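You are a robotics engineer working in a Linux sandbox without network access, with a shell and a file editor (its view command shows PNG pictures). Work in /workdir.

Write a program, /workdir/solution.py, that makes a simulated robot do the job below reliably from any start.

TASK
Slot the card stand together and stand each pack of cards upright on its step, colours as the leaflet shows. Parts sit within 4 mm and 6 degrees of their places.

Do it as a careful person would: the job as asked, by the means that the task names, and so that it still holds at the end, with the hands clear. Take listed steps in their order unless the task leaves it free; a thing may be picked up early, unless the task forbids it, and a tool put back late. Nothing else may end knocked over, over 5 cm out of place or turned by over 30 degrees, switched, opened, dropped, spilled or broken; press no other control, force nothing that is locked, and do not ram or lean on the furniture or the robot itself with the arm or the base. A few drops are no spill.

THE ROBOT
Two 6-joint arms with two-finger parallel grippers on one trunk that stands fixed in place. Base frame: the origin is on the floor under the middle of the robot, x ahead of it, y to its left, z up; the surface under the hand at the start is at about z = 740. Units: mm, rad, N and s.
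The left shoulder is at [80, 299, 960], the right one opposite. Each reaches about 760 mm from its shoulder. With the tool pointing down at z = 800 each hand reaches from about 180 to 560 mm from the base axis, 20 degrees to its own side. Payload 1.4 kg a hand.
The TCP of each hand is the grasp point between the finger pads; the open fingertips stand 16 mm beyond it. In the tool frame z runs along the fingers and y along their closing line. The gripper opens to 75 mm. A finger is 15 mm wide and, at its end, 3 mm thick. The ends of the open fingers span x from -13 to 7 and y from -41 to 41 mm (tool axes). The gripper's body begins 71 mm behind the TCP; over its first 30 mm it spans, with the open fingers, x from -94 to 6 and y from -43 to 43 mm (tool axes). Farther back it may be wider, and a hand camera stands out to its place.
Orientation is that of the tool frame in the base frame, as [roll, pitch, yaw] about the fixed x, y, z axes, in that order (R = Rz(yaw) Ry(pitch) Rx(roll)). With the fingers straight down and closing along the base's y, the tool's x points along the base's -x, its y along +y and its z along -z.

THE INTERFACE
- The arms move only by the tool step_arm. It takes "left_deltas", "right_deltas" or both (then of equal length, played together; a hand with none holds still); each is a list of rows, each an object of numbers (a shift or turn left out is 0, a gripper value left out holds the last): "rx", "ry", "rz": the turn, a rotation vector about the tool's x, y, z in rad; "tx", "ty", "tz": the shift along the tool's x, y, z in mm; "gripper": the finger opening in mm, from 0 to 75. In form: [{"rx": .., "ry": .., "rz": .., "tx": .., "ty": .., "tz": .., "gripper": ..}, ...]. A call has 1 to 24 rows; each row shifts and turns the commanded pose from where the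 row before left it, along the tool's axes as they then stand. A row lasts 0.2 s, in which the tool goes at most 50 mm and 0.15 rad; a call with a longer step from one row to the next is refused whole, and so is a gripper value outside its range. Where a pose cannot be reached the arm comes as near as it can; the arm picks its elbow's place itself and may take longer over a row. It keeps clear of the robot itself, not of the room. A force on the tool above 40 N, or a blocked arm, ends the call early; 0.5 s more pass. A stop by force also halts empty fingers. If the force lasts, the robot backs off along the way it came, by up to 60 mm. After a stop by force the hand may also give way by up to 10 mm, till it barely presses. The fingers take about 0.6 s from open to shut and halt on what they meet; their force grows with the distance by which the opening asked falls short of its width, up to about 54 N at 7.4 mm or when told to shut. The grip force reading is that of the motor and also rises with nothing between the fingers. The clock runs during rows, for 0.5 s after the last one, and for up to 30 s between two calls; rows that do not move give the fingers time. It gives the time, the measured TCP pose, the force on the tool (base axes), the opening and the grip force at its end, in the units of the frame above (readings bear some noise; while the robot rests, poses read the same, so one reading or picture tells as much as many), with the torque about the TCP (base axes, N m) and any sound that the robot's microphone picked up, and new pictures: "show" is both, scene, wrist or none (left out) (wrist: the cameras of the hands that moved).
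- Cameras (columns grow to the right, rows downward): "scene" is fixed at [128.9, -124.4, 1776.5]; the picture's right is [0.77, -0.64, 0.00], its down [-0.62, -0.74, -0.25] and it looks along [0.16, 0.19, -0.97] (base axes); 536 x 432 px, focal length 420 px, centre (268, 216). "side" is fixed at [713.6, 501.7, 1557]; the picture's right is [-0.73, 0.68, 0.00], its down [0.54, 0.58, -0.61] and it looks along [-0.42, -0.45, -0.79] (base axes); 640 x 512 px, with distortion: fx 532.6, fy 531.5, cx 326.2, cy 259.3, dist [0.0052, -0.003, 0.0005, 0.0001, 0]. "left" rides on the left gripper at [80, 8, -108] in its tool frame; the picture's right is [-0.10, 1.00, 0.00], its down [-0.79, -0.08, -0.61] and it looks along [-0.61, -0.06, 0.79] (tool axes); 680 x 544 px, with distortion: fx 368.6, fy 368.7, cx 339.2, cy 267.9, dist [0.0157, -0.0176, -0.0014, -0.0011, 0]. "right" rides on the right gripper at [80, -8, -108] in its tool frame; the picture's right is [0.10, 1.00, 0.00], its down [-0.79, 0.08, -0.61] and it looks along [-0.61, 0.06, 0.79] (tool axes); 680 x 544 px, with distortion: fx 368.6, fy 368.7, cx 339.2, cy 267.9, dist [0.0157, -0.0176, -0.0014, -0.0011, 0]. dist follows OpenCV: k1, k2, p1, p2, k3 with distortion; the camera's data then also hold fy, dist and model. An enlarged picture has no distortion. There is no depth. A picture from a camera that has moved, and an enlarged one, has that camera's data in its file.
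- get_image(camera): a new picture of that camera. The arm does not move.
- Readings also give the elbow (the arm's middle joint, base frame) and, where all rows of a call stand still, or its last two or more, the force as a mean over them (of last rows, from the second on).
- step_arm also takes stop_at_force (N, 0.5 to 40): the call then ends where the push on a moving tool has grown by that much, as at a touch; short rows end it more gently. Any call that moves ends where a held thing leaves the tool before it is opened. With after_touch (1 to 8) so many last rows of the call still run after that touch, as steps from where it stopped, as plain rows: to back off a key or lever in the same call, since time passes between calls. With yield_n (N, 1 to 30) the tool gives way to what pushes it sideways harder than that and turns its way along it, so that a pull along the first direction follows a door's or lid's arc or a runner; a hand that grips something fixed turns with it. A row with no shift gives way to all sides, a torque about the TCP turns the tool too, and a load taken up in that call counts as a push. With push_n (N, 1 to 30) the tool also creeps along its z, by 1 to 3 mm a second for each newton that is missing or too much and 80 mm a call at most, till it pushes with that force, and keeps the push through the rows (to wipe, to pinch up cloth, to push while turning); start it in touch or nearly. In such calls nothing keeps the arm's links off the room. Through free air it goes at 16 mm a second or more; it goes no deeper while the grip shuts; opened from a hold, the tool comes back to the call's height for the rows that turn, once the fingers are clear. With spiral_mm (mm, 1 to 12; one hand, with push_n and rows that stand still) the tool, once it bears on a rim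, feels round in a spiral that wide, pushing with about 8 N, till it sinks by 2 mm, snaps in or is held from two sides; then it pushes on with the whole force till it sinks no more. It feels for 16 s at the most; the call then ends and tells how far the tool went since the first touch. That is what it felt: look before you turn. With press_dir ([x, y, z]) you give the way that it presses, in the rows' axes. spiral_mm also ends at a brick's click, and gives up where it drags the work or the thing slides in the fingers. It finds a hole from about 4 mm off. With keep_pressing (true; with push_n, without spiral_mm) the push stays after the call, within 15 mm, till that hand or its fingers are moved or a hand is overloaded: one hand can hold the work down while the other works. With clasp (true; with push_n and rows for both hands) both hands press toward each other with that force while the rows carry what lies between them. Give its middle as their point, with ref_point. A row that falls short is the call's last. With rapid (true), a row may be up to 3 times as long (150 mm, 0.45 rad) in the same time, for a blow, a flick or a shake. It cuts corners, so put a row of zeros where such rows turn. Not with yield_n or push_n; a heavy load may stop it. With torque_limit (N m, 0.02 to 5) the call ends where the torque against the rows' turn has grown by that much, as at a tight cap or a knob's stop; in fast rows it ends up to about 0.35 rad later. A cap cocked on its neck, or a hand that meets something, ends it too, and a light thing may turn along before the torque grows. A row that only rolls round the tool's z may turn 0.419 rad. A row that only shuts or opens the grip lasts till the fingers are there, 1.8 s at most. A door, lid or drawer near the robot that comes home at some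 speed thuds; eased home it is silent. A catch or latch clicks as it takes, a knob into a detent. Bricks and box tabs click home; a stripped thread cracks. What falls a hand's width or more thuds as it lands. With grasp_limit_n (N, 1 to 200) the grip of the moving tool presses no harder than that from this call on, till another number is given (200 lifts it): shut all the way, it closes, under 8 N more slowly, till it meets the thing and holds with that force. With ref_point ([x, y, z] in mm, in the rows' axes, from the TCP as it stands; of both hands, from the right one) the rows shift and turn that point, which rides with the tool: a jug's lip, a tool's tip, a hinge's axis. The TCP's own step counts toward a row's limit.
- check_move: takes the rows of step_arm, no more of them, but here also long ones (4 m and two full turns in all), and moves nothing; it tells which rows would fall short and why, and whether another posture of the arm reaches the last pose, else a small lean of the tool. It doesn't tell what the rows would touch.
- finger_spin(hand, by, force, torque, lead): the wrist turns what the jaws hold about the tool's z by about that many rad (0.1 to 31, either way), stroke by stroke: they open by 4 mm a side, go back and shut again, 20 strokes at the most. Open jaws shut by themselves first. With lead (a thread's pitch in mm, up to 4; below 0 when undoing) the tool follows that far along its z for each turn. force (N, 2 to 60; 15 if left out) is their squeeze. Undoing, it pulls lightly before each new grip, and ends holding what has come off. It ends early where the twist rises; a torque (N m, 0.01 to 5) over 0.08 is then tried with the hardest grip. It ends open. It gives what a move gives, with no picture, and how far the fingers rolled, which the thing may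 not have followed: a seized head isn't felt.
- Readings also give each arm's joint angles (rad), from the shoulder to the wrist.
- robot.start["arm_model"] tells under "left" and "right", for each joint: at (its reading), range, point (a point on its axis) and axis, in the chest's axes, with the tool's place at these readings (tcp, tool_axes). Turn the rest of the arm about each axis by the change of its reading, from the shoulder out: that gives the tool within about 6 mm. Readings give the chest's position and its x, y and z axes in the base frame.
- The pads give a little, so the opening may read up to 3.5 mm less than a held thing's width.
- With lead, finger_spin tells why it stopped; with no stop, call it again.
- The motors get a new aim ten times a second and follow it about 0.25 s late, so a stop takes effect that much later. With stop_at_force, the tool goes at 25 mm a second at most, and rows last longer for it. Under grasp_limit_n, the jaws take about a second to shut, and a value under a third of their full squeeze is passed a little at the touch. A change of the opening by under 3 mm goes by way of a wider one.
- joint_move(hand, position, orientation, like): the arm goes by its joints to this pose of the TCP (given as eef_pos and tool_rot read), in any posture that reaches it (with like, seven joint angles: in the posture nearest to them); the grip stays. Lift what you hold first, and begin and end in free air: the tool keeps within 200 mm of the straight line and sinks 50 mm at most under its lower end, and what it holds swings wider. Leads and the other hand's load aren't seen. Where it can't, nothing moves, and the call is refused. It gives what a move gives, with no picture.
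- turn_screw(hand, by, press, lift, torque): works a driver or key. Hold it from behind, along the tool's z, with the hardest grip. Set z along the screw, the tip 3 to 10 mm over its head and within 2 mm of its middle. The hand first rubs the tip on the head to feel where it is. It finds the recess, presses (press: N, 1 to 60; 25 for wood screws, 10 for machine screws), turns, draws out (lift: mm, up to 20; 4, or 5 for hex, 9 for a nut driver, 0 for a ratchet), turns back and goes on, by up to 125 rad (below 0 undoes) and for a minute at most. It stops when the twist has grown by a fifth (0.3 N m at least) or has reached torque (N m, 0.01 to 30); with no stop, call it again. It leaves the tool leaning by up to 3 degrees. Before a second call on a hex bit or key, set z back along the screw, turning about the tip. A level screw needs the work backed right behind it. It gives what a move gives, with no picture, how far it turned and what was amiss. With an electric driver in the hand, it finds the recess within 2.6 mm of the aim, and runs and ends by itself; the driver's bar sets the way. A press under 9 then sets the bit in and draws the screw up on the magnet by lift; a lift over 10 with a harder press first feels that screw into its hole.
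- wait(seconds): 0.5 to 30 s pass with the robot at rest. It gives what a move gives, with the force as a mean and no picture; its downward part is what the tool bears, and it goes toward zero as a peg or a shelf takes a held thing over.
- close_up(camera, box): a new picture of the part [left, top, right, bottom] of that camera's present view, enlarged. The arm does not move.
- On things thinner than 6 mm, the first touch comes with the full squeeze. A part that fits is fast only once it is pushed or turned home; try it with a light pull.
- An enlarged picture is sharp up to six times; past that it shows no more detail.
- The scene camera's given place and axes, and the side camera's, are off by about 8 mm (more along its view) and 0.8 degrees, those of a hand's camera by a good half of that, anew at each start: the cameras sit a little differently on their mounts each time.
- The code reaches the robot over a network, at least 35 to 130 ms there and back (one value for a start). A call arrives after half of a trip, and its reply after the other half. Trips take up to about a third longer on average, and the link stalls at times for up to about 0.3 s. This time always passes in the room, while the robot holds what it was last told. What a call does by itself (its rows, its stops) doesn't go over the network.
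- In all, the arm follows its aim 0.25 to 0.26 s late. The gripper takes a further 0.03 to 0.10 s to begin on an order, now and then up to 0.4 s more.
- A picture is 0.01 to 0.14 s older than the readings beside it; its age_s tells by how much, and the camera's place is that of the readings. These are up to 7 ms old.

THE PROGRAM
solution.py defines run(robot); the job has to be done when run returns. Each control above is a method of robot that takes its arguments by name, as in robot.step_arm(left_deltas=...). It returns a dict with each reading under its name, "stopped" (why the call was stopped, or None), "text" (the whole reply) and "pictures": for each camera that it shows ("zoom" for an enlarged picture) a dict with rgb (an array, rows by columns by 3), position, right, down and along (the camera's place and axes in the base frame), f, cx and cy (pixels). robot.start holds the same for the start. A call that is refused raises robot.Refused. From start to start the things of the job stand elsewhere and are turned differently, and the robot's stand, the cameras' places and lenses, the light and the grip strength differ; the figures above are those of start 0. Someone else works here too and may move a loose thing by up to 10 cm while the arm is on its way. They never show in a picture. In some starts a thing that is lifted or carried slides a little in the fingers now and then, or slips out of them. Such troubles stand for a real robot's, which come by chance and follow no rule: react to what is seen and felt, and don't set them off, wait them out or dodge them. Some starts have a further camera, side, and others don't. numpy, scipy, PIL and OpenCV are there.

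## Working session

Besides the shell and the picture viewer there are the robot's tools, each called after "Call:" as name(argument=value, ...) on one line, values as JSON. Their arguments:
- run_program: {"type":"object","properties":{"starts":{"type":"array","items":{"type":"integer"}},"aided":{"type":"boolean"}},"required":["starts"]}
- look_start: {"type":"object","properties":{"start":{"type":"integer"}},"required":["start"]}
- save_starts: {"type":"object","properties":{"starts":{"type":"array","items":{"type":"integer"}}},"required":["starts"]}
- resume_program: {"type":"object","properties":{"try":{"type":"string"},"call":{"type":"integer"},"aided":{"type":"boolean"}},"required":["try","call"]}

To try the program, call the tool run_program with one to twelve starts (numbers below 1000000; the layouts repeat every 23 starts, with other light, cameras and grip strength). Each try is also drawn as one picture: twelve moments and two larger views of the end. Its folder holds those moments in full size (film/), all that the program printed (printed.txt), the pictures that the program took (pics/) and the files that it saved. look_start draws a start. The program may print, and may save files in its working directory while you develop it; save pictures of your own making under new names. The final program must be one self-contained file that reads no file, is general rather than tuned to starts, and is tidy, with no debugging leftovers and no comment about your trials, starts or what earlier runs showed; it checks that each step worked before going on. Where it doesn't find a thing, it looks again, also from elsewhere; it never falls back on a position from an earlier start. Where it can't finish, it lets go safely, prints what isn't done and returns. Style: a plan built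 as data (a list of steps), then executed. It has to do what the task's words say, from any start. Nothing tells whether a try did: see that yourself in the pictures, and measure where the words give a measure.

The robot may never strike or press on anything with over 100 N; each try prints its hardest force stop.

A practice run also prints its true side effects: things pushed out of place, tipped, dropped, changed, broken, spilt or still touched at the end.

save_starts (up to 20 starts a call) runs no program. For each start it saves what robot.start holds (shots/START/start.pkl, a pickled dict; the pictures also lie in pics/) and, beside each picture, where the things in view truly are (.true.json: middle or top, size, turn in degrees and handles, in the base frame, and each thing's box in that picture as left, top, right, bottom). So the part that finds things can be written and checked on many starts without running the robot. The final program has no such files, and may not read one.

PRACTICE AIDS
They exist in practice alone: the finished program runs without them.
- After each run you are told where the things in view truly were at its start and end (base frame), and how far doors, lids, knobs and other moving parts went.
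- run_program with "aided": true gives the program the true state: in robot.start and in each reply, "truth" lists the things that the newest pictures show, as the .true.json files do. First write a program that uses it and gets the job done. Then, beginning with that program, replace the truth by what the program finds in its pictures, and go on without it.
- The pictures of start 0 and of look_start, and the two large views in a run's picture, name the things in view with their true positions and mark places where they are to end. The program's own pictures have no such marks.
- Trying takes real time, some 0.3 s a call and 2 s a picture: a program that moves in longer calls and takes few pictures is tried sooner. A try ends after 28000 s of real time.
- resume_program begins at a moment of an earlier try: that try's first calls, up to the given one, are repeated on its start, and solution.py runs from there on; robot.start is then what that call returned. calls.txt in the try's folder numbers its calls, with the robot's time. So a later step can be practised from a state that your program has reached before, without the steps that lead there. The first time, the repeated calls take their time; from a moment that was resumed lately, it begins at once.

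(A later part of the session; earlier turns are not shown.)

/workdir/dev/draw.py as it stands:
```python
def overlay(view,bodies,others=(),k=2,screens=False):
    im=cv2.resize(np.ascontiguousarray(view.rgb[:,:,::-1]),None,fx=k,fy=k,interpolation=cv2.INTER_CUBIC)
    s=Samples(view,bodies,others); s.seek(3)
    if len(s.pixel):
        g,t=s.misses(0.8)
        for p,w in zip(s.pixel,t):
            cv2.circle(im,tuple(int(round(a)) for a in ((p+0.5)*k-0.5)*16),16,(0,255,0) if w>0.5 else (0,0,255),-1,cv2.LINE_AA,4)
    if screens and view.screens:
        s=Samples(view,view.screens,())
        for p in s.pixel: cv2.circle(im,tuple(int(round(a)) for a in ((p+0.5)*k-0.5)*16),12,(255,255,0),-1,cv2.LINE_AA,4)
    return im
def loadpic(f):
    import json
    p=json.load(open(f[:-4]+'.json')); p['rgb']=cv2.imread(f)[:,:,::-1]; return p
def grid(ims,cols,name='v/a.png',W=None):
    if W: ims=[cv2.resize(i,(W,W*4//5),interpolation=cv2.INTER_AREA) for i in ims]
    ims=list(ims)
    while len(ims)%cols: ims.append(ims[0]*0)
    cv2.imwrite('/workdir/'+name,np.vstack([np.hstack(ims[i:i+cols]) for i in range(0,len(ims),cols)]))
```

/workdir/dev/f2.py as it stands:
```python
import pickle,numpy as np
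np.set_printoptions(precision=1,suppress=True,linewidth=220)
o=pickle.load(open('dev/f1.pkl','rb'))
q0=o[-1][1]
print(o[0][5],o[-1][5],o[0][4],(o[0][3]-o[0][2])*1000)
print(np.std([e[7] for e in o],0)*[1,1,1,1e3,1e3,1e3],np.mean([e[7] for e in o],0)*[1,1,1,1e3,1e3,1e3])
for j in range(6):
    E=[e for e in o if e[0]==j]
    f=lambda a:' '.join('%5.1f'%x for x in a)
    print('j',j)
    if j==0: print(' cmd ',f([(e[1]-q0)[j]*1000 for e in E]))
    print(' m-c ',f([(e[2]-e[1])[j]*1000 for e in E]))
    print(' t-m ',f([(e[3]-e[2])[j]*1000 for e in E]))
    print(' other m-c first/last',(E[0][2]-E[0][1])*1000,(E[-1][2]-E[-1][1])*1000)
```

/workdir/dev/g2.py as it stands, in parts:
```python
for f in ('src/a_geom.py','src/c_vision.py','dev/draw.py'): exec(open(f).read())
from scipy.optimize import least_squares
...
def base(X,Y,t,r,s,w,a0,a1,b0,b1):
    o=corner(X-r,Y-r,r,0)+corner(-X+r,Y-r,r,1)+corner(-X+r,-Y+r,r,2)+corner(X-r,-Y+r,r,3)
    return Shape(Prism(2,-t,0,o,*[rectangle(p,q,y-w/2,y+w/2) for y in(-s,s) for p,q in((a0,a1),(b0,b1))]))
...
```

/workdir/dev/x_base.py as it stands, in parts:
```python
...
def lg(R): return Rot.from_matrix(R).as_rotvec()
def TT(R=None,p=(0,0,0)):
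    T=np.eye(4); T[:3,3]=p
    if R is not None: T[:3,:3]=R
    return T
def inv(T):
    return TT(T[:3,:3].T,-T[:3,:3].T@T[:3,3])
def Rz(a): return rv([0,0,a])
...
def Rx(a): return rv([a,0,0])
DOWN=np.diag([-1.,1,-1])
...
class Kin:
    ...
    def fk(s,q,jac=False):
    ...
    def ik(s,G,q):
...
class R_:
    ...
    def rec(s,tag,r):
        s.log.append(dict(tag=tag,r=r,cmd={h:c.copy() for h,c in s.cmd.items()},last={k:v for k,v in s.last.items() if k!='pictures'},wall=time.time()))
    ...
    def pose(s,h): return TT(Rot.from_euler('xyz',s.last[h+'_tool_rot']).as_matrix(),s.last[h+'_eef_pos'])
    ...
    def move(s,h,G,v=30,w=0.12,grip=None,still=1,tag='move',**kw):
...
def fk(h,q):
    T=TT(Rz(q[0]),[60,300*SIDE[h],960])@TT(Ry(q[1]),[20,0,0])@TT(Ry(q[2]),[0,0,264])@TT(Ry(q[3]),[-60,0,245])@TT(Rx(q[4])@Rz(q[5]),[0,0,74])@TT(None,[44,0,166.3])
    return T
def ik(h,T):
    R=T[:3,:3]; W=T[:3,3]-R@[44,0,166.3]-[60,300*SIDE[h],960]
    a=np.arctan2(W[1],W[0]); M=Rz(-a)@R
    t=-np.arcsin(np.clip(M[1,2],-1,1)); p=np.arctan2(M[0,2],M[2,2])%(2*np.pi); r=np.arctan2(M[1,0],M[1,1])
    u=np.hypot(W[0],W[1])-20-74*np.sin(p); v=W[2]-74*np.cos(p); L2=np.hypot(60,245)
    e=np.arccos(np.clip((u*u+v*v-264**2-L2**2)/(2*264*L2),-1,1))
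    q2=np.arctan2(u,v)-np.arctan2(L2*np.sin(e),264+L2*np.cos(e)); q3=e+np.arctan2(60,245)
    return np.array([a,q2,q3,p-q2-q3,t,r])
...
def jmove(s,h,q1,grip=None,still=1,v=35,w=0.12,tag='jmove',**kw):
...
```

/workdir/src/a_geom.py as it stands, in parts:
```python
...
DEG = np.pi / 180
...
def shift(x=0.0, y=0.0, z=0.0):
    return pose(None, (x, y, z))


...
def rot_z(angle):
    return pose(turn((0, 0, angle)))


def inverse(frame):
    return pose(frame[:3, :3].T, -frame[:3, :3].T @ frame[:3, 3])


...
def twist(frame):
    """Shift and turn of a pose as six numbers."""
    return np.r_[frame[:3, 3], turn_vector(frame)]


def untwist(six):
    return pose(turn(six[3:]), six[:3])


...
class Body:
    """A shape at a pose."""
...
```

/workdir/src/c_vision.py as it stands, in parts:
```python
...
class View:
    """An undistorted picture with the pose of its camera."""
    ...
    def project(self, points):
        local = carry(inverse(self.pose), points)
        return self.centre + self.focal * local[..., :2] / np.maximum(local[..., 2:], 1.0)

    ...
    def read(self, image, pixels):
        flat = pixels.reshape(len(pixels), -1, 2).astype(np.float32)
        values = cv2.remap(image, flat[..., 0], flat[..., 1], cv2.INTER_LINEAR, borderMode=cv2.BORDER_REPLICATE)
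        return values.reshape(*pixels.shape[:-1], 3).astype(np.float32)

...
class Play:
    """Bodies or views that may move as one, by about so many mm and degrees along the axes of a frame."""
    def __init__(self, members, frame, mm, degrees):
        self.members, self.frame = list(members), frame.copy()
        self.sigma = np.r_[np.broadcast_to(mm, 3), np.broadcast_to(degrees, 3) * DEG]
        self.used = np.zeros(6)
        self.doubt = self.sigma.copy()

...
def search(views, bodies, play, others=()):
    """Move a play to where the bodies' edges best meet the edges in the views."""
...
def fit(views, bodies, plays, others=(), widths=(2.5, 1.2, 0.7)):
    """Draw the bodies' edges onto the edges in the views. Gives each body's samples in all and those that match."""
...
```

```bash
cd /workdir; cat > dev/f1b.py <<'E'
exec(open('dev/x_base.py').read())
__name__='x'
exec(open('dev/g2.py').read())
L=pickle.load(open('runs/009_start11/log.pkl','rb'))
B=Body('b',base(80,85,18.5,8,45,6.6,-56.3,-35.7,17.7,56.3),shift(401,36,758.5)@rot_z(-11*DEG))
Z=[e for e in L if e['tag'][0]=='z']; ims=[]
for p in [[e for e in L if e['tag']=='img'][0]['r']['pictures']['left'],Z[0]['r']['pictures']['zoom']]:
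    v=View(p); ims.append(overlay(v,[B],k=1))
    search([v],[B],Play([v],v.pose,5,2));fit([v],[B],[Play([v],v.pose,10,3)]); ims.append(overlay(v,[B],k=1)); print(twist(inverse(v.given)@v.pose))
grid(ims,4,W=450)
E
python3 dev/f1b.py
```

```text
[-11.04   3.61   7.48  -0.02   0.06   0.02]
[-11.81   4.59   8.42  -0.02   0.05   0.03]
```

View /workdir/v/a.png

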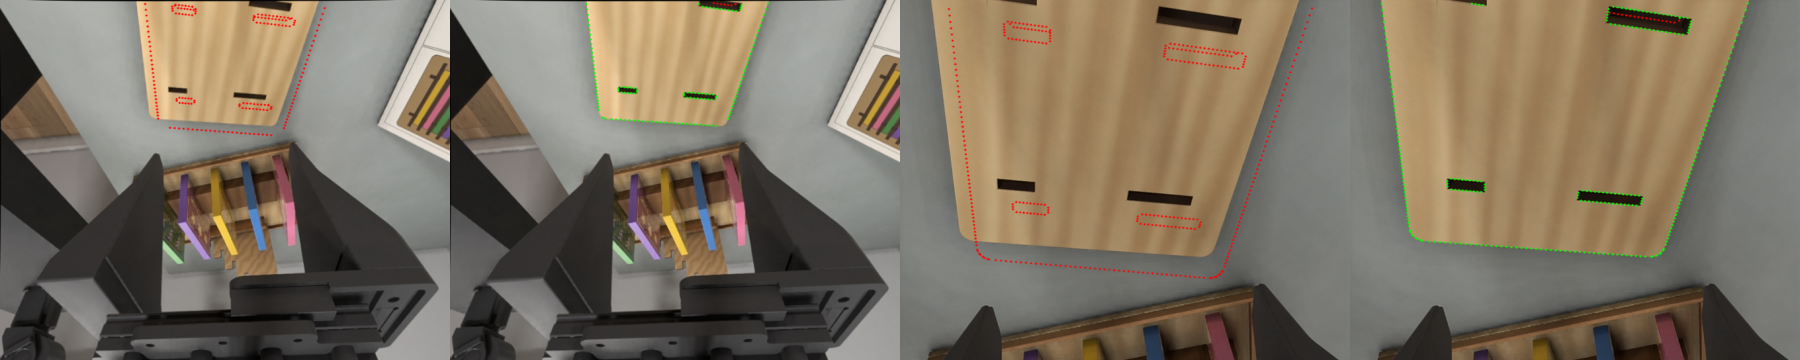

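```bash
cd /workdir; python3 - <<'E'
s=open('src/c_vision.py').read()
s=s.replace("list(members), frame.copy()","list(members), untwist(twist(frame))")
open('src/c_vision.py','w').write(s)
E
python3 dev/f1.py; sed -i "/other m-c/d; s/print(' m-c ',f(\[(e\[2\]-e\[1\])/print(' m   ',f([(e[2]-q0)/" dev/f2.py; cat >> dev/f2.py <<'E'
    if j in(1,2,3):
        print(' pit ',f([(e[3]-e[2])[1:4].sum()*1000 for e in E]))
        print(' dz  ',f([e[4][2] for e in E]))
        print(' q   ',f([(e[6]-q0)[j]*1000 for e in E]))
E
python3 dev/f2.py
```

```text
[296 278] [240 240] [ -5.3 -10.8  -0.2] [-33.2 -52.2  85.2 -97.6 -21.6 -51.2]
[0.2 0.2 0.2 0.7 0.7 0.7] [  79.7    8.3 -108.1 -495.2 -549.2 1602.4]
j 0
 cmd   30.0  25.0  20.0  15.0  10.0   5.0   0.0  -5.0 -10.0 -15.0 -20.0 -25.0 -30.0 -25.0 -20.0 -15.0 -10.0  -5.0   0.0   5.0  10.0  15.0  20.0  25.0  30.0   0.0
 m     16.6  16.4  15.6  12.6  11.8  10.8   5.1   0.2  -5.1  -9.0 -15.6 -22.2 -26.3 -25.0 -21.6 -20.4 -14.3  -9.0  -3.6  -1.0   4.2   8.5  14.4  19.6  22.1   4.5
 t-m  -33.2 -33.0 -31.6 -29.1 -28.1 -28.0 -27.8 -28.5 -29.2 -29.3 -28.0 -27.8 -27.5 -28.9 -32.4 -32.7 -32.5 -33.5 -34.7 -34.0 -34.4 -33.9 -32.9 -33.0 -33.4 -27.9
j 1
 m      8.9   9.1   9.4   9.7   9.0   8.8   8.8   9.1   7.7   7.7   7.1  -4.6  -5.3  -5.3  -4.7  -4.7  -3.6  -2.1  -3.9  -1.7   1.1   0.8   5.4   9.6  11.2  10.7
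 t-m  -52.2 -52.5 -52.2 -52.5 -51.3 -50.9 -50.6 -52.2 -51.4 -51.3 -51.8 -50.5 -50.9 -50.6 -51.1 -51.3 -51.3 -52.5 -52.0 -52.5 -52.3 -52.1 -51.6 -52.6 -51.4 -50.1
 pit  -64.8 -64.9 -64.5 -64.5 -64.4 -63.7 -63.2 -63.9 -63.3 -63.4 -63.3 -63.5 -63.6 -63.6 -63.6 -64.2 -64.0 -64.9 -64.0 -64.9 -64.9 -65.0 -65.3 -65.2 -65.1 -62.9
 dz    -0.2  -0.3  -0.4  -0.5  -0.5  -0.5  -0.6  -0.6  -0.7  -0.7  -0.7  -0.4  -0.4  -0.3  -0.3  -0.2  -0.1  -0.1  -0.2  -0.2  -0.3  -0.1  -0.2  -0.1  -0.1  -0.6
 q     10.5  10.5  10.5  10.5  10.5   8.5   8.5  10.5   8.5   8.5   8.5  -3.5  -3.5  -3.5  -3.5  -3.5  -3.5  -3.5  -3.5  -1.5  -0.5  -0.5   5.5  10.5  12.5  10.5
j 2
 m     14.5  13.9  17.6  16.5  16.1  12.4   4.8  -1.2  -2.1 -12.1 -12.3 -17.0 -27.1 -25.4 -16.8  -8.8  -8.2  -6.8   0.9   7.0   9.1  20.7  20.0  21.0  32.3   4.0
 t-m   83.4  83.9  81.6  82.4  83.5  85.0  84.3  85.5  85.0  86.1  87.6  85.4  89.4  87.5  85.4  85.4  84.6  85.5  83.3  83.5  83.5  81.9  83.0  81.1  82.1  83.8
 pit  -64.4 -64.4 -63.6 -63.8 -63.4 -63.3 -63.8 -63.8 -63.4 -63.5 -64.0 -63.5 -64.2 -64.1 -63.8 -63.8 -64.0 -64.4 -63.8 -63.1 -64.1 -64.2 -64.5 -64.4 -64.1 -63.4
 dz    -0.5  -0.6  -0.7  -0.8  -0.8  -1.0  -0.5  -0.6  -0.6  -0.5  -0.5  -0.0  -0.1  -0.1  -0.1  -0.3  -0.3  -0.2  -0.2  -0.6  -0.4  -0.4  -0.5  -0.4  -0.6  -0.6
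 q     15.2  13.2  18.2  16.2  15.2  11.2   4.2  -2.8  -4.8 -11.8 -12.8 -17.8 -26.8 -24.8 -17.8  -7.8  -7.8  -5.8   1.2   6.2   8.2  20.2  20.2  22.2  30.2   4.2
j 3
 m     17.8  20.3  20.2  11.1  11.1   7.1   7.8  -1.4 -13.8 -18.1 -17.1 -19.5 -18.7 -23.1 -20.8 -20.7 -18.3 -12.9 -15.0  -0.9   0.1   4.9   6.6  22.3  20.9  -2.2
 t-m  -98.4 -98.7 -97.5 -97.4 -97.7 -98.7 -98.4 -96.7 -98.1 -97.5 -98.7 -98.4 -98.3 -97.3 -98.2 -97.6 -97.4 -97.5 -97.1 -97.1 -97.4 -98.3 -98.5 -97.9 -98.1 -96.7
 pit  -64.5 -64.6 -64.1 -63.6 -63.7 -63.8 -63.7 -64.1 -64.0 -63.7 -64.0 -63.7 -63.6 -63.4 -63.7 -63.5 -63.8 -63.9 -63.8 -63.5 -63.9 -64.2 -64.4 -63.7 -64.5 -63.1
 dz    -0.7  -0.7  -0.7  -0.7  -0.7  -0.7  -0.7  -0.1  -0.4  -0.3  -0.4  -0.3  -0.3  -0.2  -0.3  -0.3  -0.2  -0.3  -0.4  -0.5  -0.4  -0.6  -0.6  -0.9  -0.7  -0.6
 q     17.8  19.8  19.8  12.8  12.8   8.8   8.8  -3.2 -12.2 -17.2 -15.2 -19.2 -21.2 -21.2 -21.2 -21.2 -15.2 -15.2 -15.2   1.8   1.8   6.8   6.8  20.8  20.8  -1.2
j 4
 m     17.0  17.1  16.4  16.4  13.7  13.6   9.5   3.9   0.3  -3.2  -7.6 -11.7 -16.6 -16.7 -16.7 -14.7 -14.7 -10.9 -11.0 -10.3  -0.4   0.3   9.0   8.9  17.6   6.2
 t-m  -22.7 -22.7 -21.9 -21.7 -20.6 -19.9 -19.8 -19.6 -19.3 -19.4 -19.0 -18.3 -18.3 -18.4 -19.1 -20.3 -20.7 -21.9 -22.0 -22.3 -22.8 -22.9 -22.9 -22.9 -21.0 -20.2
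j 5
 m     22.4  22.7  22.9  18.2  13.8  12.8  12.8   3.0  -0.5 -11.4 -11.4 -23.5 -22.1 -22.5 -21.1 -14.8 -15.8 -11.4  -7.8  -3.2   8.7   8.9  12.1  15.6  24.8   5.2
 t-m  -52.5 -51.9 -52.0 -52.1 -52.2 -51.8 -52.1 -52.3 -52.1 -51.4 -51.4 -51.8 -51.5 -51.7 -52.1 -52.3 -52.5 -52.0 -52.2 -51.9 -52.4 -52.4 -52.7 -52.2 -52.5 -50.4
```

```bash
cd /workdir; rm runs/009_start11/log.pkl; cat >> dev/x_base.py <<'E'
def path(s,h,qs,tag='path',**kw):
    Ts=[s.cmd[h]]+[fk(h,q) for q in qs]
    ds=[inv(a)@b for a,b in zip(Ts,Ts[1:])]
    rows=[dict(zip(('tx','ty','tz','rx','ry','rz'),map(float,np.r_[d[:3,3],lg(d[:3,:3])]))) for d in ds]
    s.last=s.r.step_arm(**{h+'_deltas':rows},**kw)
    if s.last['stopped'] or 'reach' in s.last['text']: print('STOP',s.last['stopped'],[l for l in s.last['text'].split('\n') if 'reach' in l])
    s.cmd[h]=Ts[-1]; s.rec(tag,s.last)
R_.path=path
E
cat > dev/x5.py <<'E'
def run(robot):
    np.set_printoptions(precision=1,suppress=True,linewidth=200)
    R=R_(robot); h='left'
    R.move('right',TT(DOWN,[280,-350,1000]))
    G=TT(Rx(-25*D)@Rz(-90*D)@DOWN,[400,45,920])
    q0=ik(h,G); R.jmove(h,q0); rng=np.random.default_rng(0)
    db=np.array([7,24,12,13,13,11])*1e-3
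    f=open('out.txt','w')
    for per,n,A,Aend in [(2,1,0,0),(2,16,1,0),(2,16,1.5,0),(2,16,2,0),(2,16,3,0),(2,22,2,1),(2,8,2,0),(4,20,1,0),(4,20,1.5,0),(4,20,2,0),(3,18,2,0)]:
        E=[];P=[];ts=[]
        for k in range(10):
            q=q0+rng.normal(size=6)*0.02
            R.jmove(h,q,still=0); t0=R.last['time_s']
            R.path(h,[q+db*np.cos(2*np.pi*i/per)*(A+(Aend-A)*i/n) for i in range(n)]+[q])
            E.append((R.q(h)*[-1,1,1,1,-1,-1]+[0,0,0,0,np.pi/2,0]-q)*1000);P.append(R.pose(h)[:3,3]-R.cmd[h][:3,3]); ts.append(R.last['time_s']-t0)
        print(per,n,A,Aend,'t%.1f'%np.mean(ts),np.mean(E,0),np.std(E,0),np.mean(P,0),np.std(P,0),file=f,flush=True)
E
cat dev/x_base.py dev/x5.py > solution.py
```

```text
(no output)
```

Call:
run_program(starts=[11], aided=true)

```text
start 11: the program crashed; ended at 123 s after 64 calls; force stops 0; side effects: none; picture: runs/010_start11/film.png
truly, at the start (base frame, mm): card stand base middle [401.0, 36.0, 749.0], turned -101.0 degrees; stepped cheek middle [400.0, 393.0, 838.0], turned -90.0 degrees; stepped cheek middle [404.0, -319.0, 838.0], turned -81.0 degrees; teal name slat middle [300.0, 275.0, 790.0], turned -90.0 degrees; plain slat middle [340.0, 275.0, 790.0], turned -90.0 degrees; plain slat middle [380.0, 275.0, 790.0], turned -90.0 degrees; plain slat middle [420.0, 275.0, 790.0], turned -90.0 degrees; plain slat middle [460.0, 275.0, 790.0], turned -90.0 degrees; plain slat middle [500.0, 275.0, 790.0], turned -90.0 degrees; yellow notecard pack middle [385.0, -204.0, 793.0], turned -81.0 degrees; pink notecard pack middle [482.0, -188.0, 793.0], turned -81.0 degrees; green notecard pack middle [289.0, -220.0, 793.0], turned -81.0 degrees; purple notecard pack middle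 [337.0, -212.0, 793.0], turned -81.0 degrees; blue notecard pack middle [434.0, -196.0, 793.0], turned -81.0 degrees; card pack tray middle [391.0, -240.0, 756.0], turned -81.0 degrees; slat tray middle [400.0, 305.0, 756.0], turned -90.0 degrees
truly, at the end (base frame, mm): card stand base middle [401.0, 36.0, 749.0], turned -101.0 degrees; stepped cheek middle [400.0, 393.0, 838.0], turned -90.0 degrees; stepped cheek middle [404.0, -319.0, 838.0], turned -81.0 degrees; teal name slat middle [300.0, 275.0, 790.0], turned -90.0 degrees; plain slat middle [340.0, 275.0, 790.0], turned -90.0 degrees; plain slat middle [380.0, 275.0, 790.0], turned -90.0 degrees; plain slat middle [420.0, 275.0, 790.0], turned -90.0 degrees; plain slat middle [460.0, 275.0, 790.0], turned -90.0 degrees; plain slat middle [500.0, 275.0, 790.0], turned -90.0 degrees; yellow notecard pack middle [385.0, -204.0, 793.0], turned -81.0 degrees; pink notecard pack middle [482.0, -188.0, 793.0], turned -81.0 degrees; green notecard pack middle [289.0, -220.0, 793.0], turned -81.0 degrees; purple notecard pack middle [337.0, -212.0, 793.0], turned -81.0 degrees; blue notecard pack middle [434.0, -196.0, 793.0], turned -81.0 degrees; card pack tray middle [391.0, -240.0, 756.0], turned -81.0 degrees; slat tray middle [400.0, 305.0, 756.0], turned -90.0 degrees
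Traceback (most recent call last):
  File "solution.py", line 147, in run
    R.path(h,[q+db*np.cos(2*np.pi*i/per)*(A+(Aend-A)*i/n) for i in range(n)]+[q])
    ~~~~~~^^^^^^^^^^^^^^^^^^^^^^^^^^^^^^^^^^^^^^^^^^^^^^^^^^^^^^^^^^^^^^^^^^^^^^^
  File "solution.py", line 130, in path
    s.last=s.r.step_arm(**{h+'_deltas':rows},**kw)
           ~~~~~~~~~~~~^^^^^^^^^^^^^^^^^^^^^^^^^^^
Refused: row 2 steps farther than a row can; nothing moved
```

```bash
cd /workdir; cat runs/010*/out.txt
```

```text
2 1 0 0 t1.0 [-0.1 -3.3  5.   2.3  0.2  0.2] [ 5.9 10.1  5.1  8.9  6.6  6.9] [-1.5  0.9 -0.1] [3.6 1.8 3.9]
2 16 1 0 t4.0 [-0.5  1.8  3.   1.9 -1.4  1.6] [1.3 2.7 3.1 3.9 1.4 3. ] [-1.1  0.6 -1.8] [0.6 0.7 1.6]
2 16 1.5 0 t4.0 [-1.6 -1.1 -0.5  3.5 -1.1  0.3] [2.1 4.6 4.9 3.3 1.1 1.2] [-0.9 -0.   0.3] [0.8 0.7 1.8]
```

```bash
cd /workdir; cat > dev/x5.py <<'E'
def run(robot):
    np.set_printoptions(precision=1,suppress=True,linewidth=200)
    R=R_(robot); h='left'
    R.move('right',TT(DOWN,[280,-350,1000]))
    G=TT(Rx(-25*D)@Rz(-90*D)@DOWN,[400,45,920])
    q0=ik(h,G); R.jmove(h,q0); rng=np.random.default_rng(0)
    db=np.array([7,24,-12,-13,13,11])*1e-3
    f=open('out.txt','w')
    Q=lambda: R.q(h)*[-1,1,1,1,-1,-1]+[0,0,0,0,np.pi/2,0]
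    # lag both ways
    for rep in range(3):
        o=[]
        for sg in(1,-1):
            R.path(h,[q0+sg*np.sign(db)*0.05*t for t in np.linspace(-.8,1,10)]); o.append((Q()-ik(h,R.cmd[h]))*1000)
        print('db',(o[1]-o[0])/2*np.sign(db),'bias',(o[0]+o[1])/2,file=f)
    for per,n,A,Aend in [(2,16,1,0),(2,22,1,0.2),(2,22,0.7,0.2),(2,8,1,0),(2,22,1.4,0.2),(4,20,1,0),(2,46,1.1,0.1)]:
        E=[];P=[];ts=[]
        for k in range(12):
            q=q0+rng.normal(size=6)*0.015
            R.jmove(h,q,still=0); t0=R.last['time_s']
            qs=[q+db*np.cos(2*np.pi*i/per)*(A+(Aend-A)*i/n) for i in range(n)]+[q]
            for i in range(0,len(qs),24): R.path(h,qs[i:i+24])
            E.append((Q()-q)*1000);P.append(R.pose(h)[:3,3]-R.cmd[h][:3,3]); ts.append(R.last['time_s']-t0)
        print(per,n,A,Aend,'t%.1f'%np.mean(ts),np.mean(E,0),np.std(E,0),np.mean(P,0),np.std(P,0),file=f,flush=True)
E
cat dev/x_base.py dev/x5.py > solution.py
```

```text
(no output)
```

Call:
run_program(starts=[11,34,57], aided=true)

```text
start 11: the program ran to its end; ended at 541 s after 188 calls; force stops 0; side effects: none; picture: runs/011_start11/film.png
truly, at the start (base frame, mm): card stand base middle [401.0, 36.0, 749.0], turned -101.0 degrees; stepped cheek middle [400.0, 393.0, 838.0], turned -90.0 degrees; stepped cheek middle [404.0, -319.0, 838.0], turned -81.0 degrees; teal name slat middle [300.0, 275.0, 790.0], turned -90.0 degrees; plain slat middle [340.0, 275.0, 790.0], turned -90.0 degrees; plain slat middle [380.0, 275.0, 790.0], turned -90.0 degrees; plain slat middle [420.0, 275.0, 790.0], turned -90.0 degrees; plain slat middle [460.0, 275.0, 790.0], turned -90.0 degrees; plain slat middle [500.0, 275.0, 790.0], turned -90.0 degrees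; yellow notecard pack middle [385.0, -204.0, 793.0], turned -81.0 degrees; pink notecard pack middle [482.0, -188.0, 793.0], turned -81.0 degrees; green notecard pack middle [289.0, -220.0, 793.0], turned -81.0 degrees; purple notecard pack middle [337.0, -212.0, 793.0], turned -81.0 degrees; blue notecard pack middle [434.0, -196.0, 793.0], turned -81.0 degrees; card pack tray middle [391.0, -240.0, 756.0], turned -81.0 degrees; slat tray middle [400.0, 305.0, 756.0], turned -90.0 degrees
truly, at the end (base frame, mm): card stand base middle [401.0, 36.0, 749.0], turned -101.0 degrees; stepped cheek middle [400.0, 393.0, 838.0], turned -90.0 degrees; stepped cheek middle [404.0, -319.0, 838.0], turned -81.0 degrees; teal name slat middle [300.0, 275.0, 790.0], turned -90.0 degrees; plain slat middle [340.0, 275.0, 790.0], turned -90.0 degrees; plain slat middle [380.0, 275.0, 790.0], turned -90.0 degrees; plain slat middle [420.0, 275.0, 790.0], turned -90.0 degrees; plain slat middle [460.0, 275.0, 790.0], turned -90.0 degrees; plain slat middle [500.0, 275.0, 790.0], turned -90.0 degrees; yellow notecard pack middle [385.0, -204.0, 793.0], turned -81.0 degrees; pink notecard pack middle [482.0, -188.0, 793.0], turned -81.0 degrees; green notecard pack middle [289.0, -220.0, 793.0], turned -81.0 degrees; purple notecard pack middle [337.0, -212.0, 793.0], turned -81.0 degrees; blue notecard pack middle [434.0, -196.0, 793.0], turned -81.0 degrees; card pack tray middle [391.0, -240.0, 756.0], turned -81.0 degrees; slat tray middle [400.0, 305.0, 756.0], turned -90.0 degrees

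start 34: the program ran to its end; ended at 542 s after 188 calls; force stops 0; side effects: none; picture: runs/011_start34/film.png
truly, at the start (base frame, mm): card stand base middle [401.0, 36.0, 749.0], turned -101.0 degrees; stepped cheek middle [400.0, 393.0, 838.0], turned -90.0 degrees; stepped cheek middle [404.0, -319.0, 838.0], turned -81.0 degrees; teal name slat middle [300.0, 275.0, 790.0], turned -90.0 degrees; plain slat middle [340.0, 275.0, 790.0], turned -90.0 degrees; plain slat middle [380.0, 275.0, 790.0], turned -90.0 degrees; plain slat middle [420.0, 275.0, 790.0], turned -90.0 degrees; plain slat middle [460.0, 275.0, 790.0], turned -90.0 degrees; plain slat middle [500.0, 275.0, 790.0], turned -90.0 degrees; yellow notecard pack middle [385.0, -204.0, 793.0], turned -81.0 degrees; pink notecard pack middle [482.0, -188.0, 793.0], turned -81.0 degrees; green notecard pack middle [289.0, -220.0, 793.0], turned -81.0 degrees; purple notecard pack middle [337.0, -212.0, 793.0], turned -81.0 degrees; blue notecard pack middle [434.0, -196.0, 793.0], turned -81.0 degrees; card pack tray middle [391.0, -240.0, 756.0], turned -81.0 degrees; slat tray middle [400.0, 305.0, 756.0], turned -90.0 degrees
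truly, at the end (base frame, mm): card stand base middle [401.0, 36.0, 749.0], turned -101.0 degrees; stepped cheek middle [400.0, 393.0, 838.0], turned -90.0 degrees; stepped cheek middle [404.0, -319.0, 838.0], turned -81.0 degrees; teal name slat middle [300.0, 275.0, 790.0], turned -90.0 degrees; plain slat middle [340.0, 275.0, 790.0], turned -90.0 degrees; plain slat middle [380.0, 275.0, 790.0], turned -90.0 degrees; plain slat middle [420.0, 275.0, 790.0], turned -90.0 degrees; plain slat middle [460.0, 275.0, 790.0], turned -90.0 degrees; plain slat middle [500.0, 275.0, 790.0], turned -90.0 degrees; yellow notecard pack middle [385.0, -204.0, 793.0], turned -81.0 degrees; pink notecard pack middle [482.0, -188.0, 793.0], turned -81.0 degrees; green notecard pack middle [289.0, -220.0, 793.0], turned -81.0 degrees; purple notecard pack middle [337.0, -212.0, 793.0], turned -81.0 degrees; blue notecard pack middle [434.0, -196.0, 793.0], turned -81.0 degrees; card pack tray middle [391.0, -240.0, 756.0], turned -81.0 degrees; slat tray middle [400.0, 305.0, 756.0], turned -90.0 degrees

start 57: the program ran to its end; ended at 544 s after 188 calls; force stops 0; side effects: none; picture: runs/011_start57/film.png
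truly, at the start (base frame, mm): card stand base middle [401.0, 36.0, 749.0], turned -101.0 degrees; stepped cheek middle [400.0, 393.0, 838.0], turned -90.0 degrees; stepped cheek middle [404.0, -319.0, 838.0], turned -81.0 degrees; teal name slat middle [300.0, 275.0, 790.0], turned -90.0 degrees; plain slat middle [340.0, 275.0, 790.0], turned -90.0 degrees; plain slat middle [380.0, 275.0, 790.0], turned -90.0 degrees; plain slat middle [420.0, 275.0, 790.0], turned -90.0 degrees; plain slat middle [460.0, 275.0, 790.0], turned -90.0 degrees; plain slat middle [500.0, 275.0, 790.0], turned -90.0 degrees; yellow notecard pack middle [385.0, -204.0, 793.0], turned -81.0 degrees; pink notecard pack middle [482.0, -188.0, 793.0], turned -81.0 degrees; green notecard pack middle [289.0, -220.0, 793.0], turned -81.0 degrees; purple notecard pack middle [337.0, -212.0, 793.0], turned -81.0 degrees; blue notecard pack middle [434.0, -196.0, 793.0], turned -81.0 degrees; card pack tray middle [391.0, -240.0, 756.0], turned -81.0 degrees; slat tray middle [400.0, 305.0, 756.0], turned -90.0 degrees
truly, at the end (base frame, mm): card stand base middle [401.0, 36.0, 749.0], turned -101.0 degrees; stepped cheek middle [400.0, 393.0, 838.0], turned -90.0 degrees; stepped cheek middle [404.0, -319.0, 838.0], turned -81.0 degrees; teal name slat middle [300.0, 275.0, 790.0], turned -90.0 degrees; plain slat middle [340.0, 275.0, 790.0], turned -90.0 degrees; plain slat middle [380.0, 275.0, 790.0], turned -90.0 degrees; plain slat middle [420.0, 275.0, 790.0], turned -90.0 degrees; plain slat middle [460.0, 275.0, 790.0], turned -90.0 degrees; plain slat middle [500.0, 275.0, 790.0], turned -90.0 degrees; yellow notecard pack middle [385.0, -204.0, 793.0], turned -81.0 degrees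; pink notecard pack middle [482.0, -188.0, 793.0], turned -81.0 degrees; green notecard pack middle [289.0, -220.0, 793.0], turned -81.0 degrees; purple notecard pack middle [337.0, -212.0, 793.0], turned -81.0 degrees; blue notecard pack middle [434.0, -196.0, 793.0], turned -81.0 degrees; card pack tray middle [391.0, -240.0, 756.0], turned -81.0 degrees; slat tray middle [400.0, 305.0, 756.0], turned -90.0 degrees
```

```bash
cd /workdir; cat runs/011*/out.txt
```

```text
db [ 7.  13.5  5.5 11.5 12.5  9. ] bias [-0.2  1.   2.5  0.9 -2.1 -1. ]
db [ 4.  14.5 10.   8.  11.5  5.5] bias [-0.2  2.   7.  -0.6 -1.1  0.5]
db [ 4.  17.  10.5 10.   6.5  3. ] bias [-0.2  2.5  2.5 -0.6 -1.1  3. ]
2 16 1 0 t4.0 [-1.1 -0.2 10.1 -5.7 -0.9  2.5] [1.8 2.7 2.4 2.7 1.4 2.2] [-1.3  0.6 -2.7] [0.8 0.6 1.1]
2 22 1 0.2 t5.2 [-1.1 -1.6  8.7 -2.8 -1.3  2.1] [1.7 2.6 3.8 2.5 1.6 2. ] [-1.5  0.8 -1.8] [0.4 0.9 1. ]
2 22 0.7 0.2 t5.2 [ 2.1  0.9 10.4 -3.5  0.9  5.2] [2.7 3.5 3.7 2.9 4.7 3.4] [-1.   1.6 -3.1] [0.9 1.5 1.3]
2 8 1 0 t2.4 [ 5.4  0.7  8.3  0.1  3.8 10.5] [2.  2.9 4.5 4.2 3.4 2.6] [-0.4  2.6 -2.6] [0.9 0.8 1.3]
2 22 1.4 0.2 t5.2 [ 4.6 -1.4 10.2 -3.2  0.4  8. ] [0.7 2.6 3.8 3.1 1.2 1.5] [-0.2  2.6 -2.2] [0.5 0.6 0.7]
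4 20 1 0 t4.8 [ 4.8 -4.7 15.3 -6.2 -0.4  8.2] [1.4 3.  3.  2.2 1.7 1.4] [-0.5  3.2 -2.4] [0.7 0.7 1. ]
2 46 1.1 0.1 t10.7 [ 4.7 -6.4 17.1 -6.4 -1.4  4.7] [1.3 1.9 4.1 3.4 1.4 1.9] [-1.   3.4 -1.9] [0.5 0.6 0.9]
db [ 5.5 14.5  7.5 10.5 10.5  3.5] bias [ 1.3  2.   2.5 -0.1  1.9  0.5]
db [ 5.5 16.   8.  11.5 11.5  5.5] bias [ 0.3  3.5  2.  -1.1  2.9  2.5]
db [ 5.5 12.5  4.5  9.5 11.   6.5] bias [ 0.3  0.   5.5  0.9 -1.6  3.5]
2 16 1 0 t4.0 [ 0.1  1.9  6.8 -3.2  0.   1.1] [1.7 3.2 4.4 4.4 1.6 1.7] [-1.1  0.7 -2.7] [1.  0.7 0.9]
2 22 1 0.2 t5.2 [ 0.2  1.5  6.4 -1.3 -0.3  2. ] [1.2 1.6 2.  2.1 3.5 2. ] [-1.1  0.8 -2.3] [0.6 0.6 0.7]
2 22 0.7 0.2 t5.2 [ 2.2  0.9  8.8 -2.2  1.3  4.8] [2.9 4.6 2.9 2.7 3.7 3.2] [-0.9  1.7 -2.8] [1.  1.  1.6]
2 8 1 0 t2.4 [ 6.   3.2  6.3 -0.2  4.   8.2] [1.6 3.8 2.9 1.9 3.3 2.1] [-0.1  2.5 -3.2] [0.7 0.8 1.4]
2 22 1.4 0.2 t5.2 [ 5.6 -0.9  8.8 -2.1  1.5  7.7] [1.1 1.4 1.6 2.9 2.1 2.9] [ 0.1  2.8 -2.2] [0.5 0.5 0.5]
4 20 1 0 t4.8 [ 5.3 -0.5 11.6 -3.2  0.2  6. ] [1.4 2.7 2.3 2.4 2.1 1.6] [-0.4  3.2 -3. ] [0.5 0.6 0.9]
2 46 1.1 0.1 t10.6 [ 5.3 -4.2 14.7 -4.5  0.2  4.1] [1.1 1.1 1.5 2.4 1.6 1.6] [-0.9  3.2 -2.2] [0.4 0.3 0.3]
db [ 6.5 17.  12.  11.5 10.5  5.5] bias [ 2.3  2.5  0.  -1.1  1.9 -1.5]
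db [ 5.5 15.   9.   8.  10.   6. ] bias [ 1.3  4.5  1.  -0.6 -2.6 -2. ]
db [ 5.5 17.  13.5  5.5 12.5  7.5] bias [ 3.3  2.5  1.5 -2.1  1.9  0.5]
2 16 1 0 t4.0 [ 1.6  3.8  5.1 -3.4 -0.1  0.6] [1.4 2.1 3.9 3.  1.2 2.5] [-0.4  1.1 -3. ] [0.7 0.4 1.1]
2 22 1 0.2 t5.2 [ 1.3  1.6  7.2 -2.9 -0.3  0.9] [1.6 1.8 2.8 2.7 1.3 2.7] [-0.7  1.2 -2.5] [0.7 0.6 0.8]
2 22 0.7 0.2 t5.2 [ 3.9  0.5  5.7 -2.3  1.1  4.2] [2.7 2.8 2.6 2.3 5.  3. ] [ 0.   1.6 -1.8] [0.9 0.8 1.1]
2 8 1 0 t2.4 [ 6.8  3.6  5.2 -2.2  2.5  8.7] [2.2 4.1 4.2 2.3 1.6 1.8] [ 1.1  2.7 -2.7] [0.7 1.  2.3]
2 22 1.4 0.2 t5.3 [ 6.6 -0.3  8.4 -4.4  1.6  7.2] [1.  3.7 4.3 3.5 1.4 2.2] [ 0.7  2.8 -2.2] [0.7 0.5 0.7]
4 20 1 0 t4.8 [ 6.7 -1.9 11.4 -6.5  1.3  6.8] [1.5 1.6 3.9 3.1 1.3 1.9] [ 0.7  2.8 -2.2] [0.9 0.7 1.1]
2 46 1.1 0.1 t10.6 [ 6.6 -4.1 13.9 -6.7  0.6  3.5] [1.1 2.3 3.3 1.5 1.  1.6] [-0.1  3.4 -2.2] [0.5 0.6 0.7]
```

```bash
cd /workdir; cat > dev/g3.py <<'E'
__name__='x'
exec(open('dev/g2.py').read())
import json,glob,pickle
ims=[]
for s in range(23):
    T={}
    for s2 in (s,s+23):
      for f in glob.glob(f'shots/{s2}/pics/*.true.json'):
        for t in json.load(open(f))['things']: T[t['name']]=t
    for k in T:
        if not any(w in k for w in('slat','pack','cheek','base')): print(s,k,T[k]['centre'],T[k]['size'],T[k]['yaw'],T[k]['tilt'],T['slat tray']['centre'])
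    v=View(loadpic(f'shots/{s}/pics/000_scene.png'))
    X,Y=np.meshgrid(np.arange(950,100,-3.),np.arange(600,-600,-3.),indexing='ij')
    px=v.project(np.stack([X,Y,X*0+740],-1)).astype(np.float32)
    im=cv2.remap(v.rgb[:,:,::-1].copy(),px[...,0],px[...,1],1)
    for x in(200,300): cv2.line(im,(180,(950-x)//3),(220,(950-x)//3),(0,255,255))
    cv2.putText(im,str(s),(5,20),0,.7,(0,255,255)); ims.append(im)
grid(ims,5)
im=cv2.resize(View(loadpic('shots/8/pics/000_left.png')).rgb[:,:,::-1],None,fx=1.5,fy=1.5)
im2=cv2.resize(cv2.imread('runs/007_start11/pics/014_zoom.png'),None,fx=1.5,fy=1.5)[:,:600]
cv2.imwrite('v/b.png',(255*(np.hstack([im,im2])/255.)**.6).astype(np.uint8))
E
python3 dev/g3.py
```

```text
Traceback (most recent call last):
  File "/workdir/dev/g3.py", line 21, in <module>
    cv2.imwrite('v/b.png',(255*(np.hstack([im,im2])/255.)**.6).astype(np.uint8))
                                ~~~~~~~~~^^^^^^^^^^
ValueError: all the input array dimensions except for the concatenation axis must match exactly, but along dimension 0, the array at index 0 has size 816 and the array at index 1 has size 818
```

View /workdir/v/a.png

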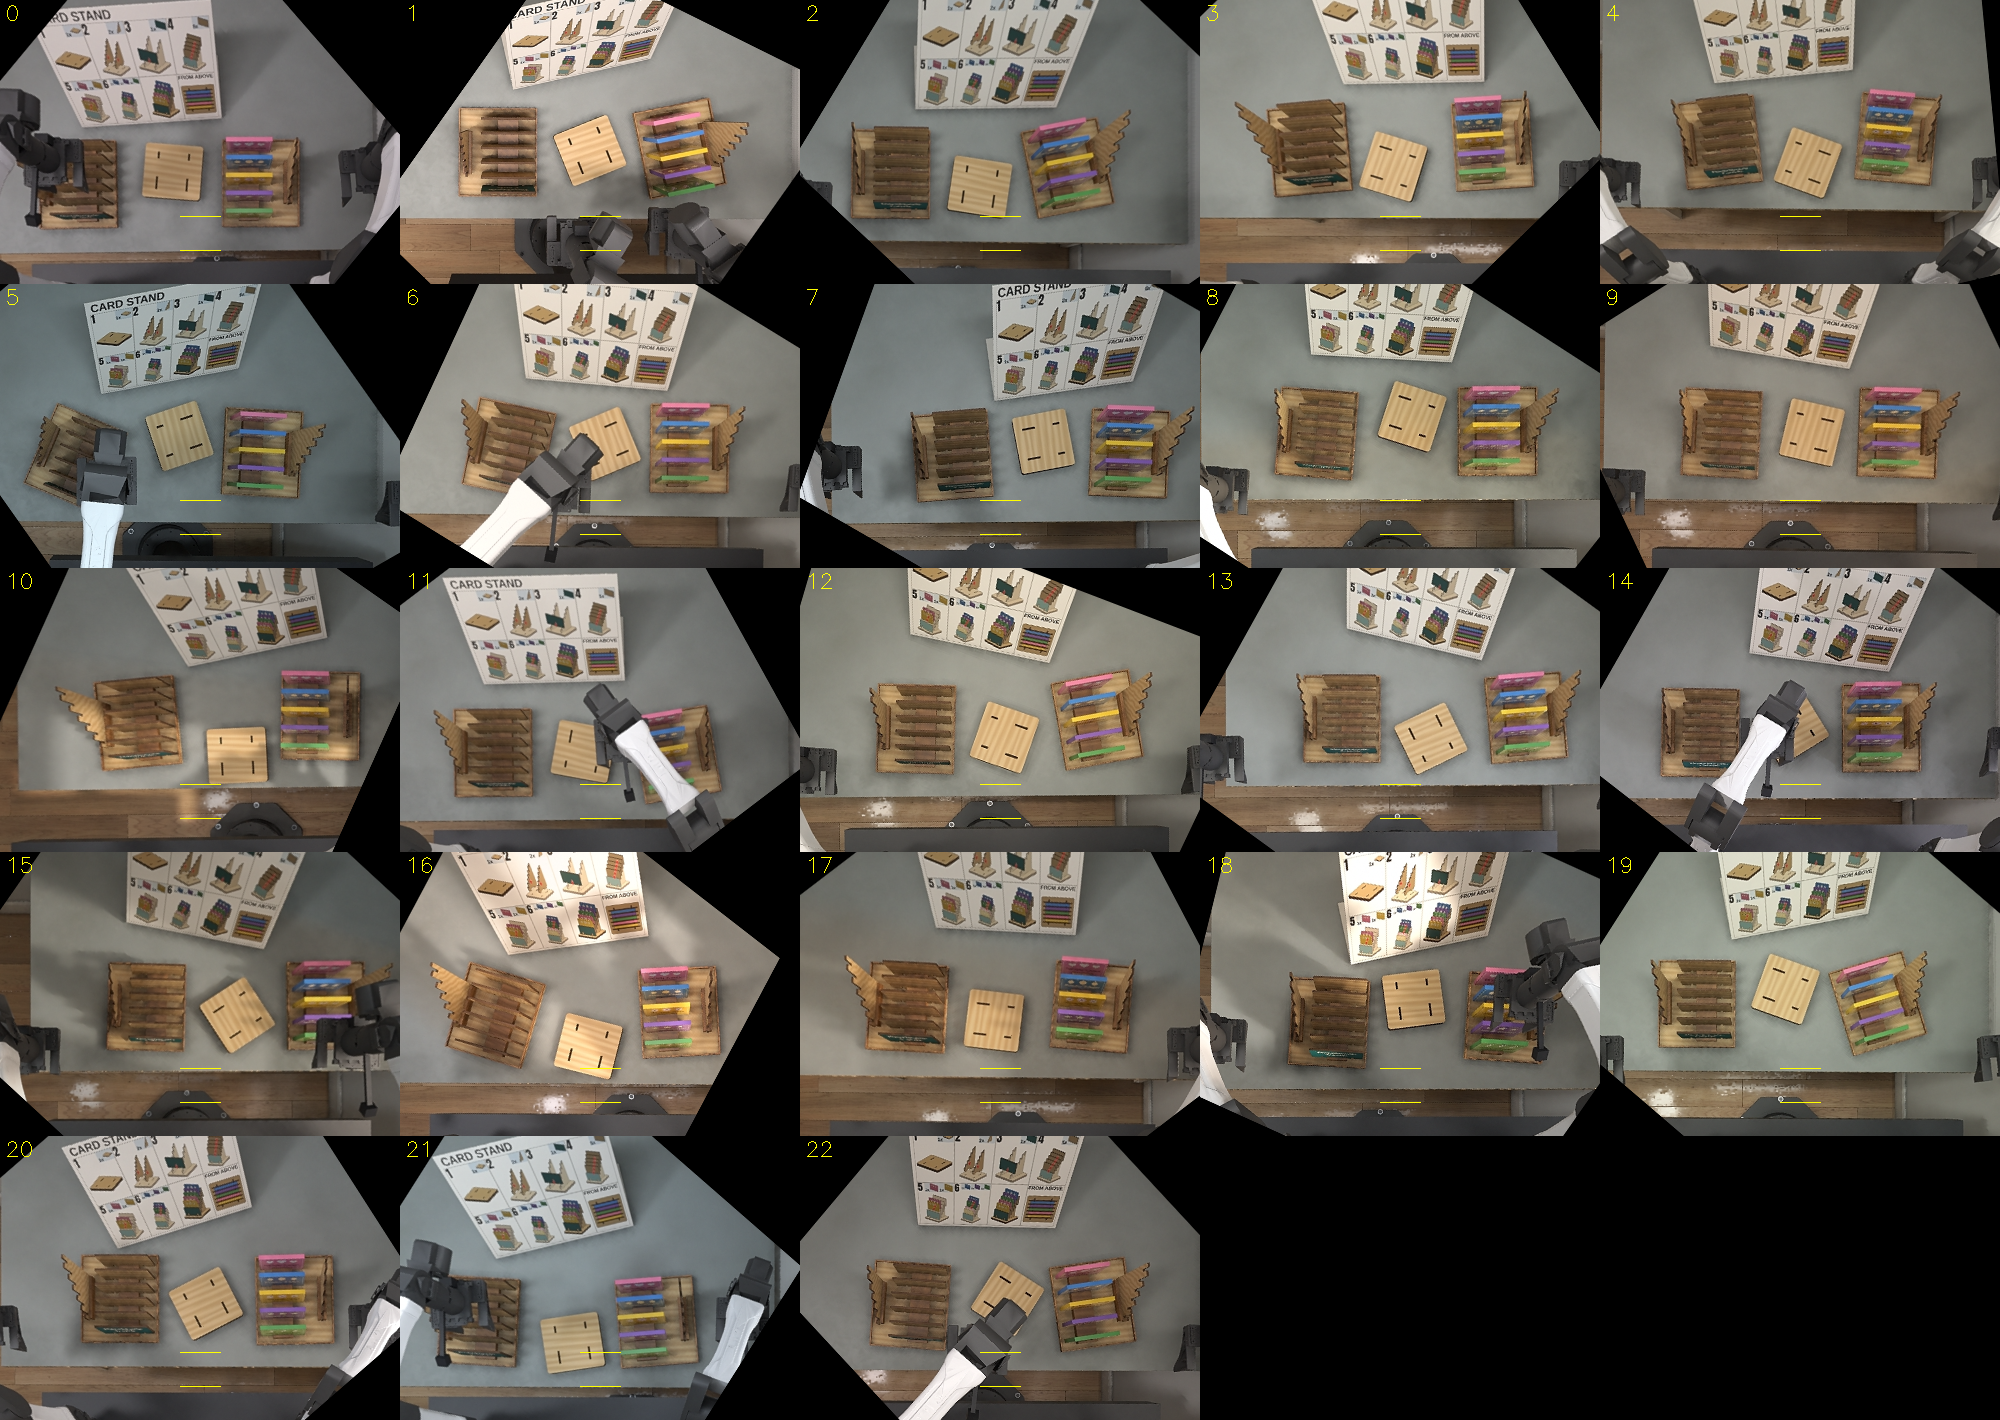

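View /workdir/v/b.png

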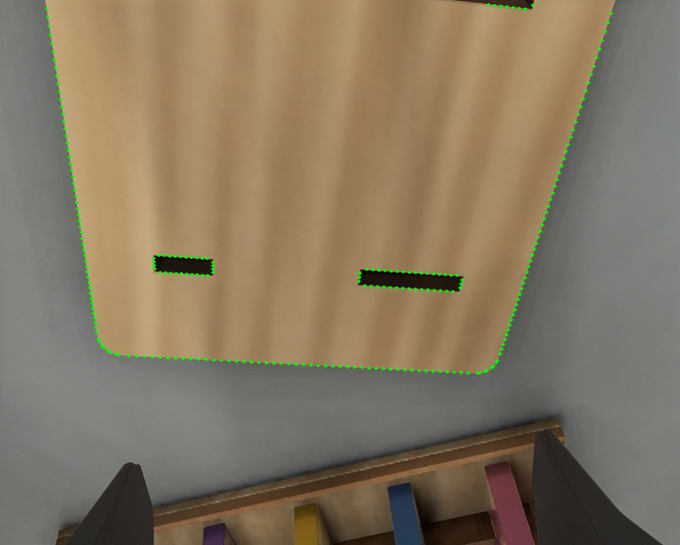

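```bash
cd /workdir; cat > dev/g3.py <<'E'
__name__='x'
exec(open('dev/g2.py').read())
im=cv2.resize(View(loadpic('shots/8/pics/000_left.png')).rgb[:,:,::-1],None,fx=1.5,fy=1.5)
im2=cv2.resize(cv2.imread('runs/007_start11/pics/014_zoom.png'),None,fx=1.5,fy=1.5)[:816,:600]
cv2.imwrite('v/b.png',(255*(np.hstack([im,im2])[250:]/255.)**.6).astype(np.uint8))
E
python3 dev/g3.py
```

```text
(no output)
```

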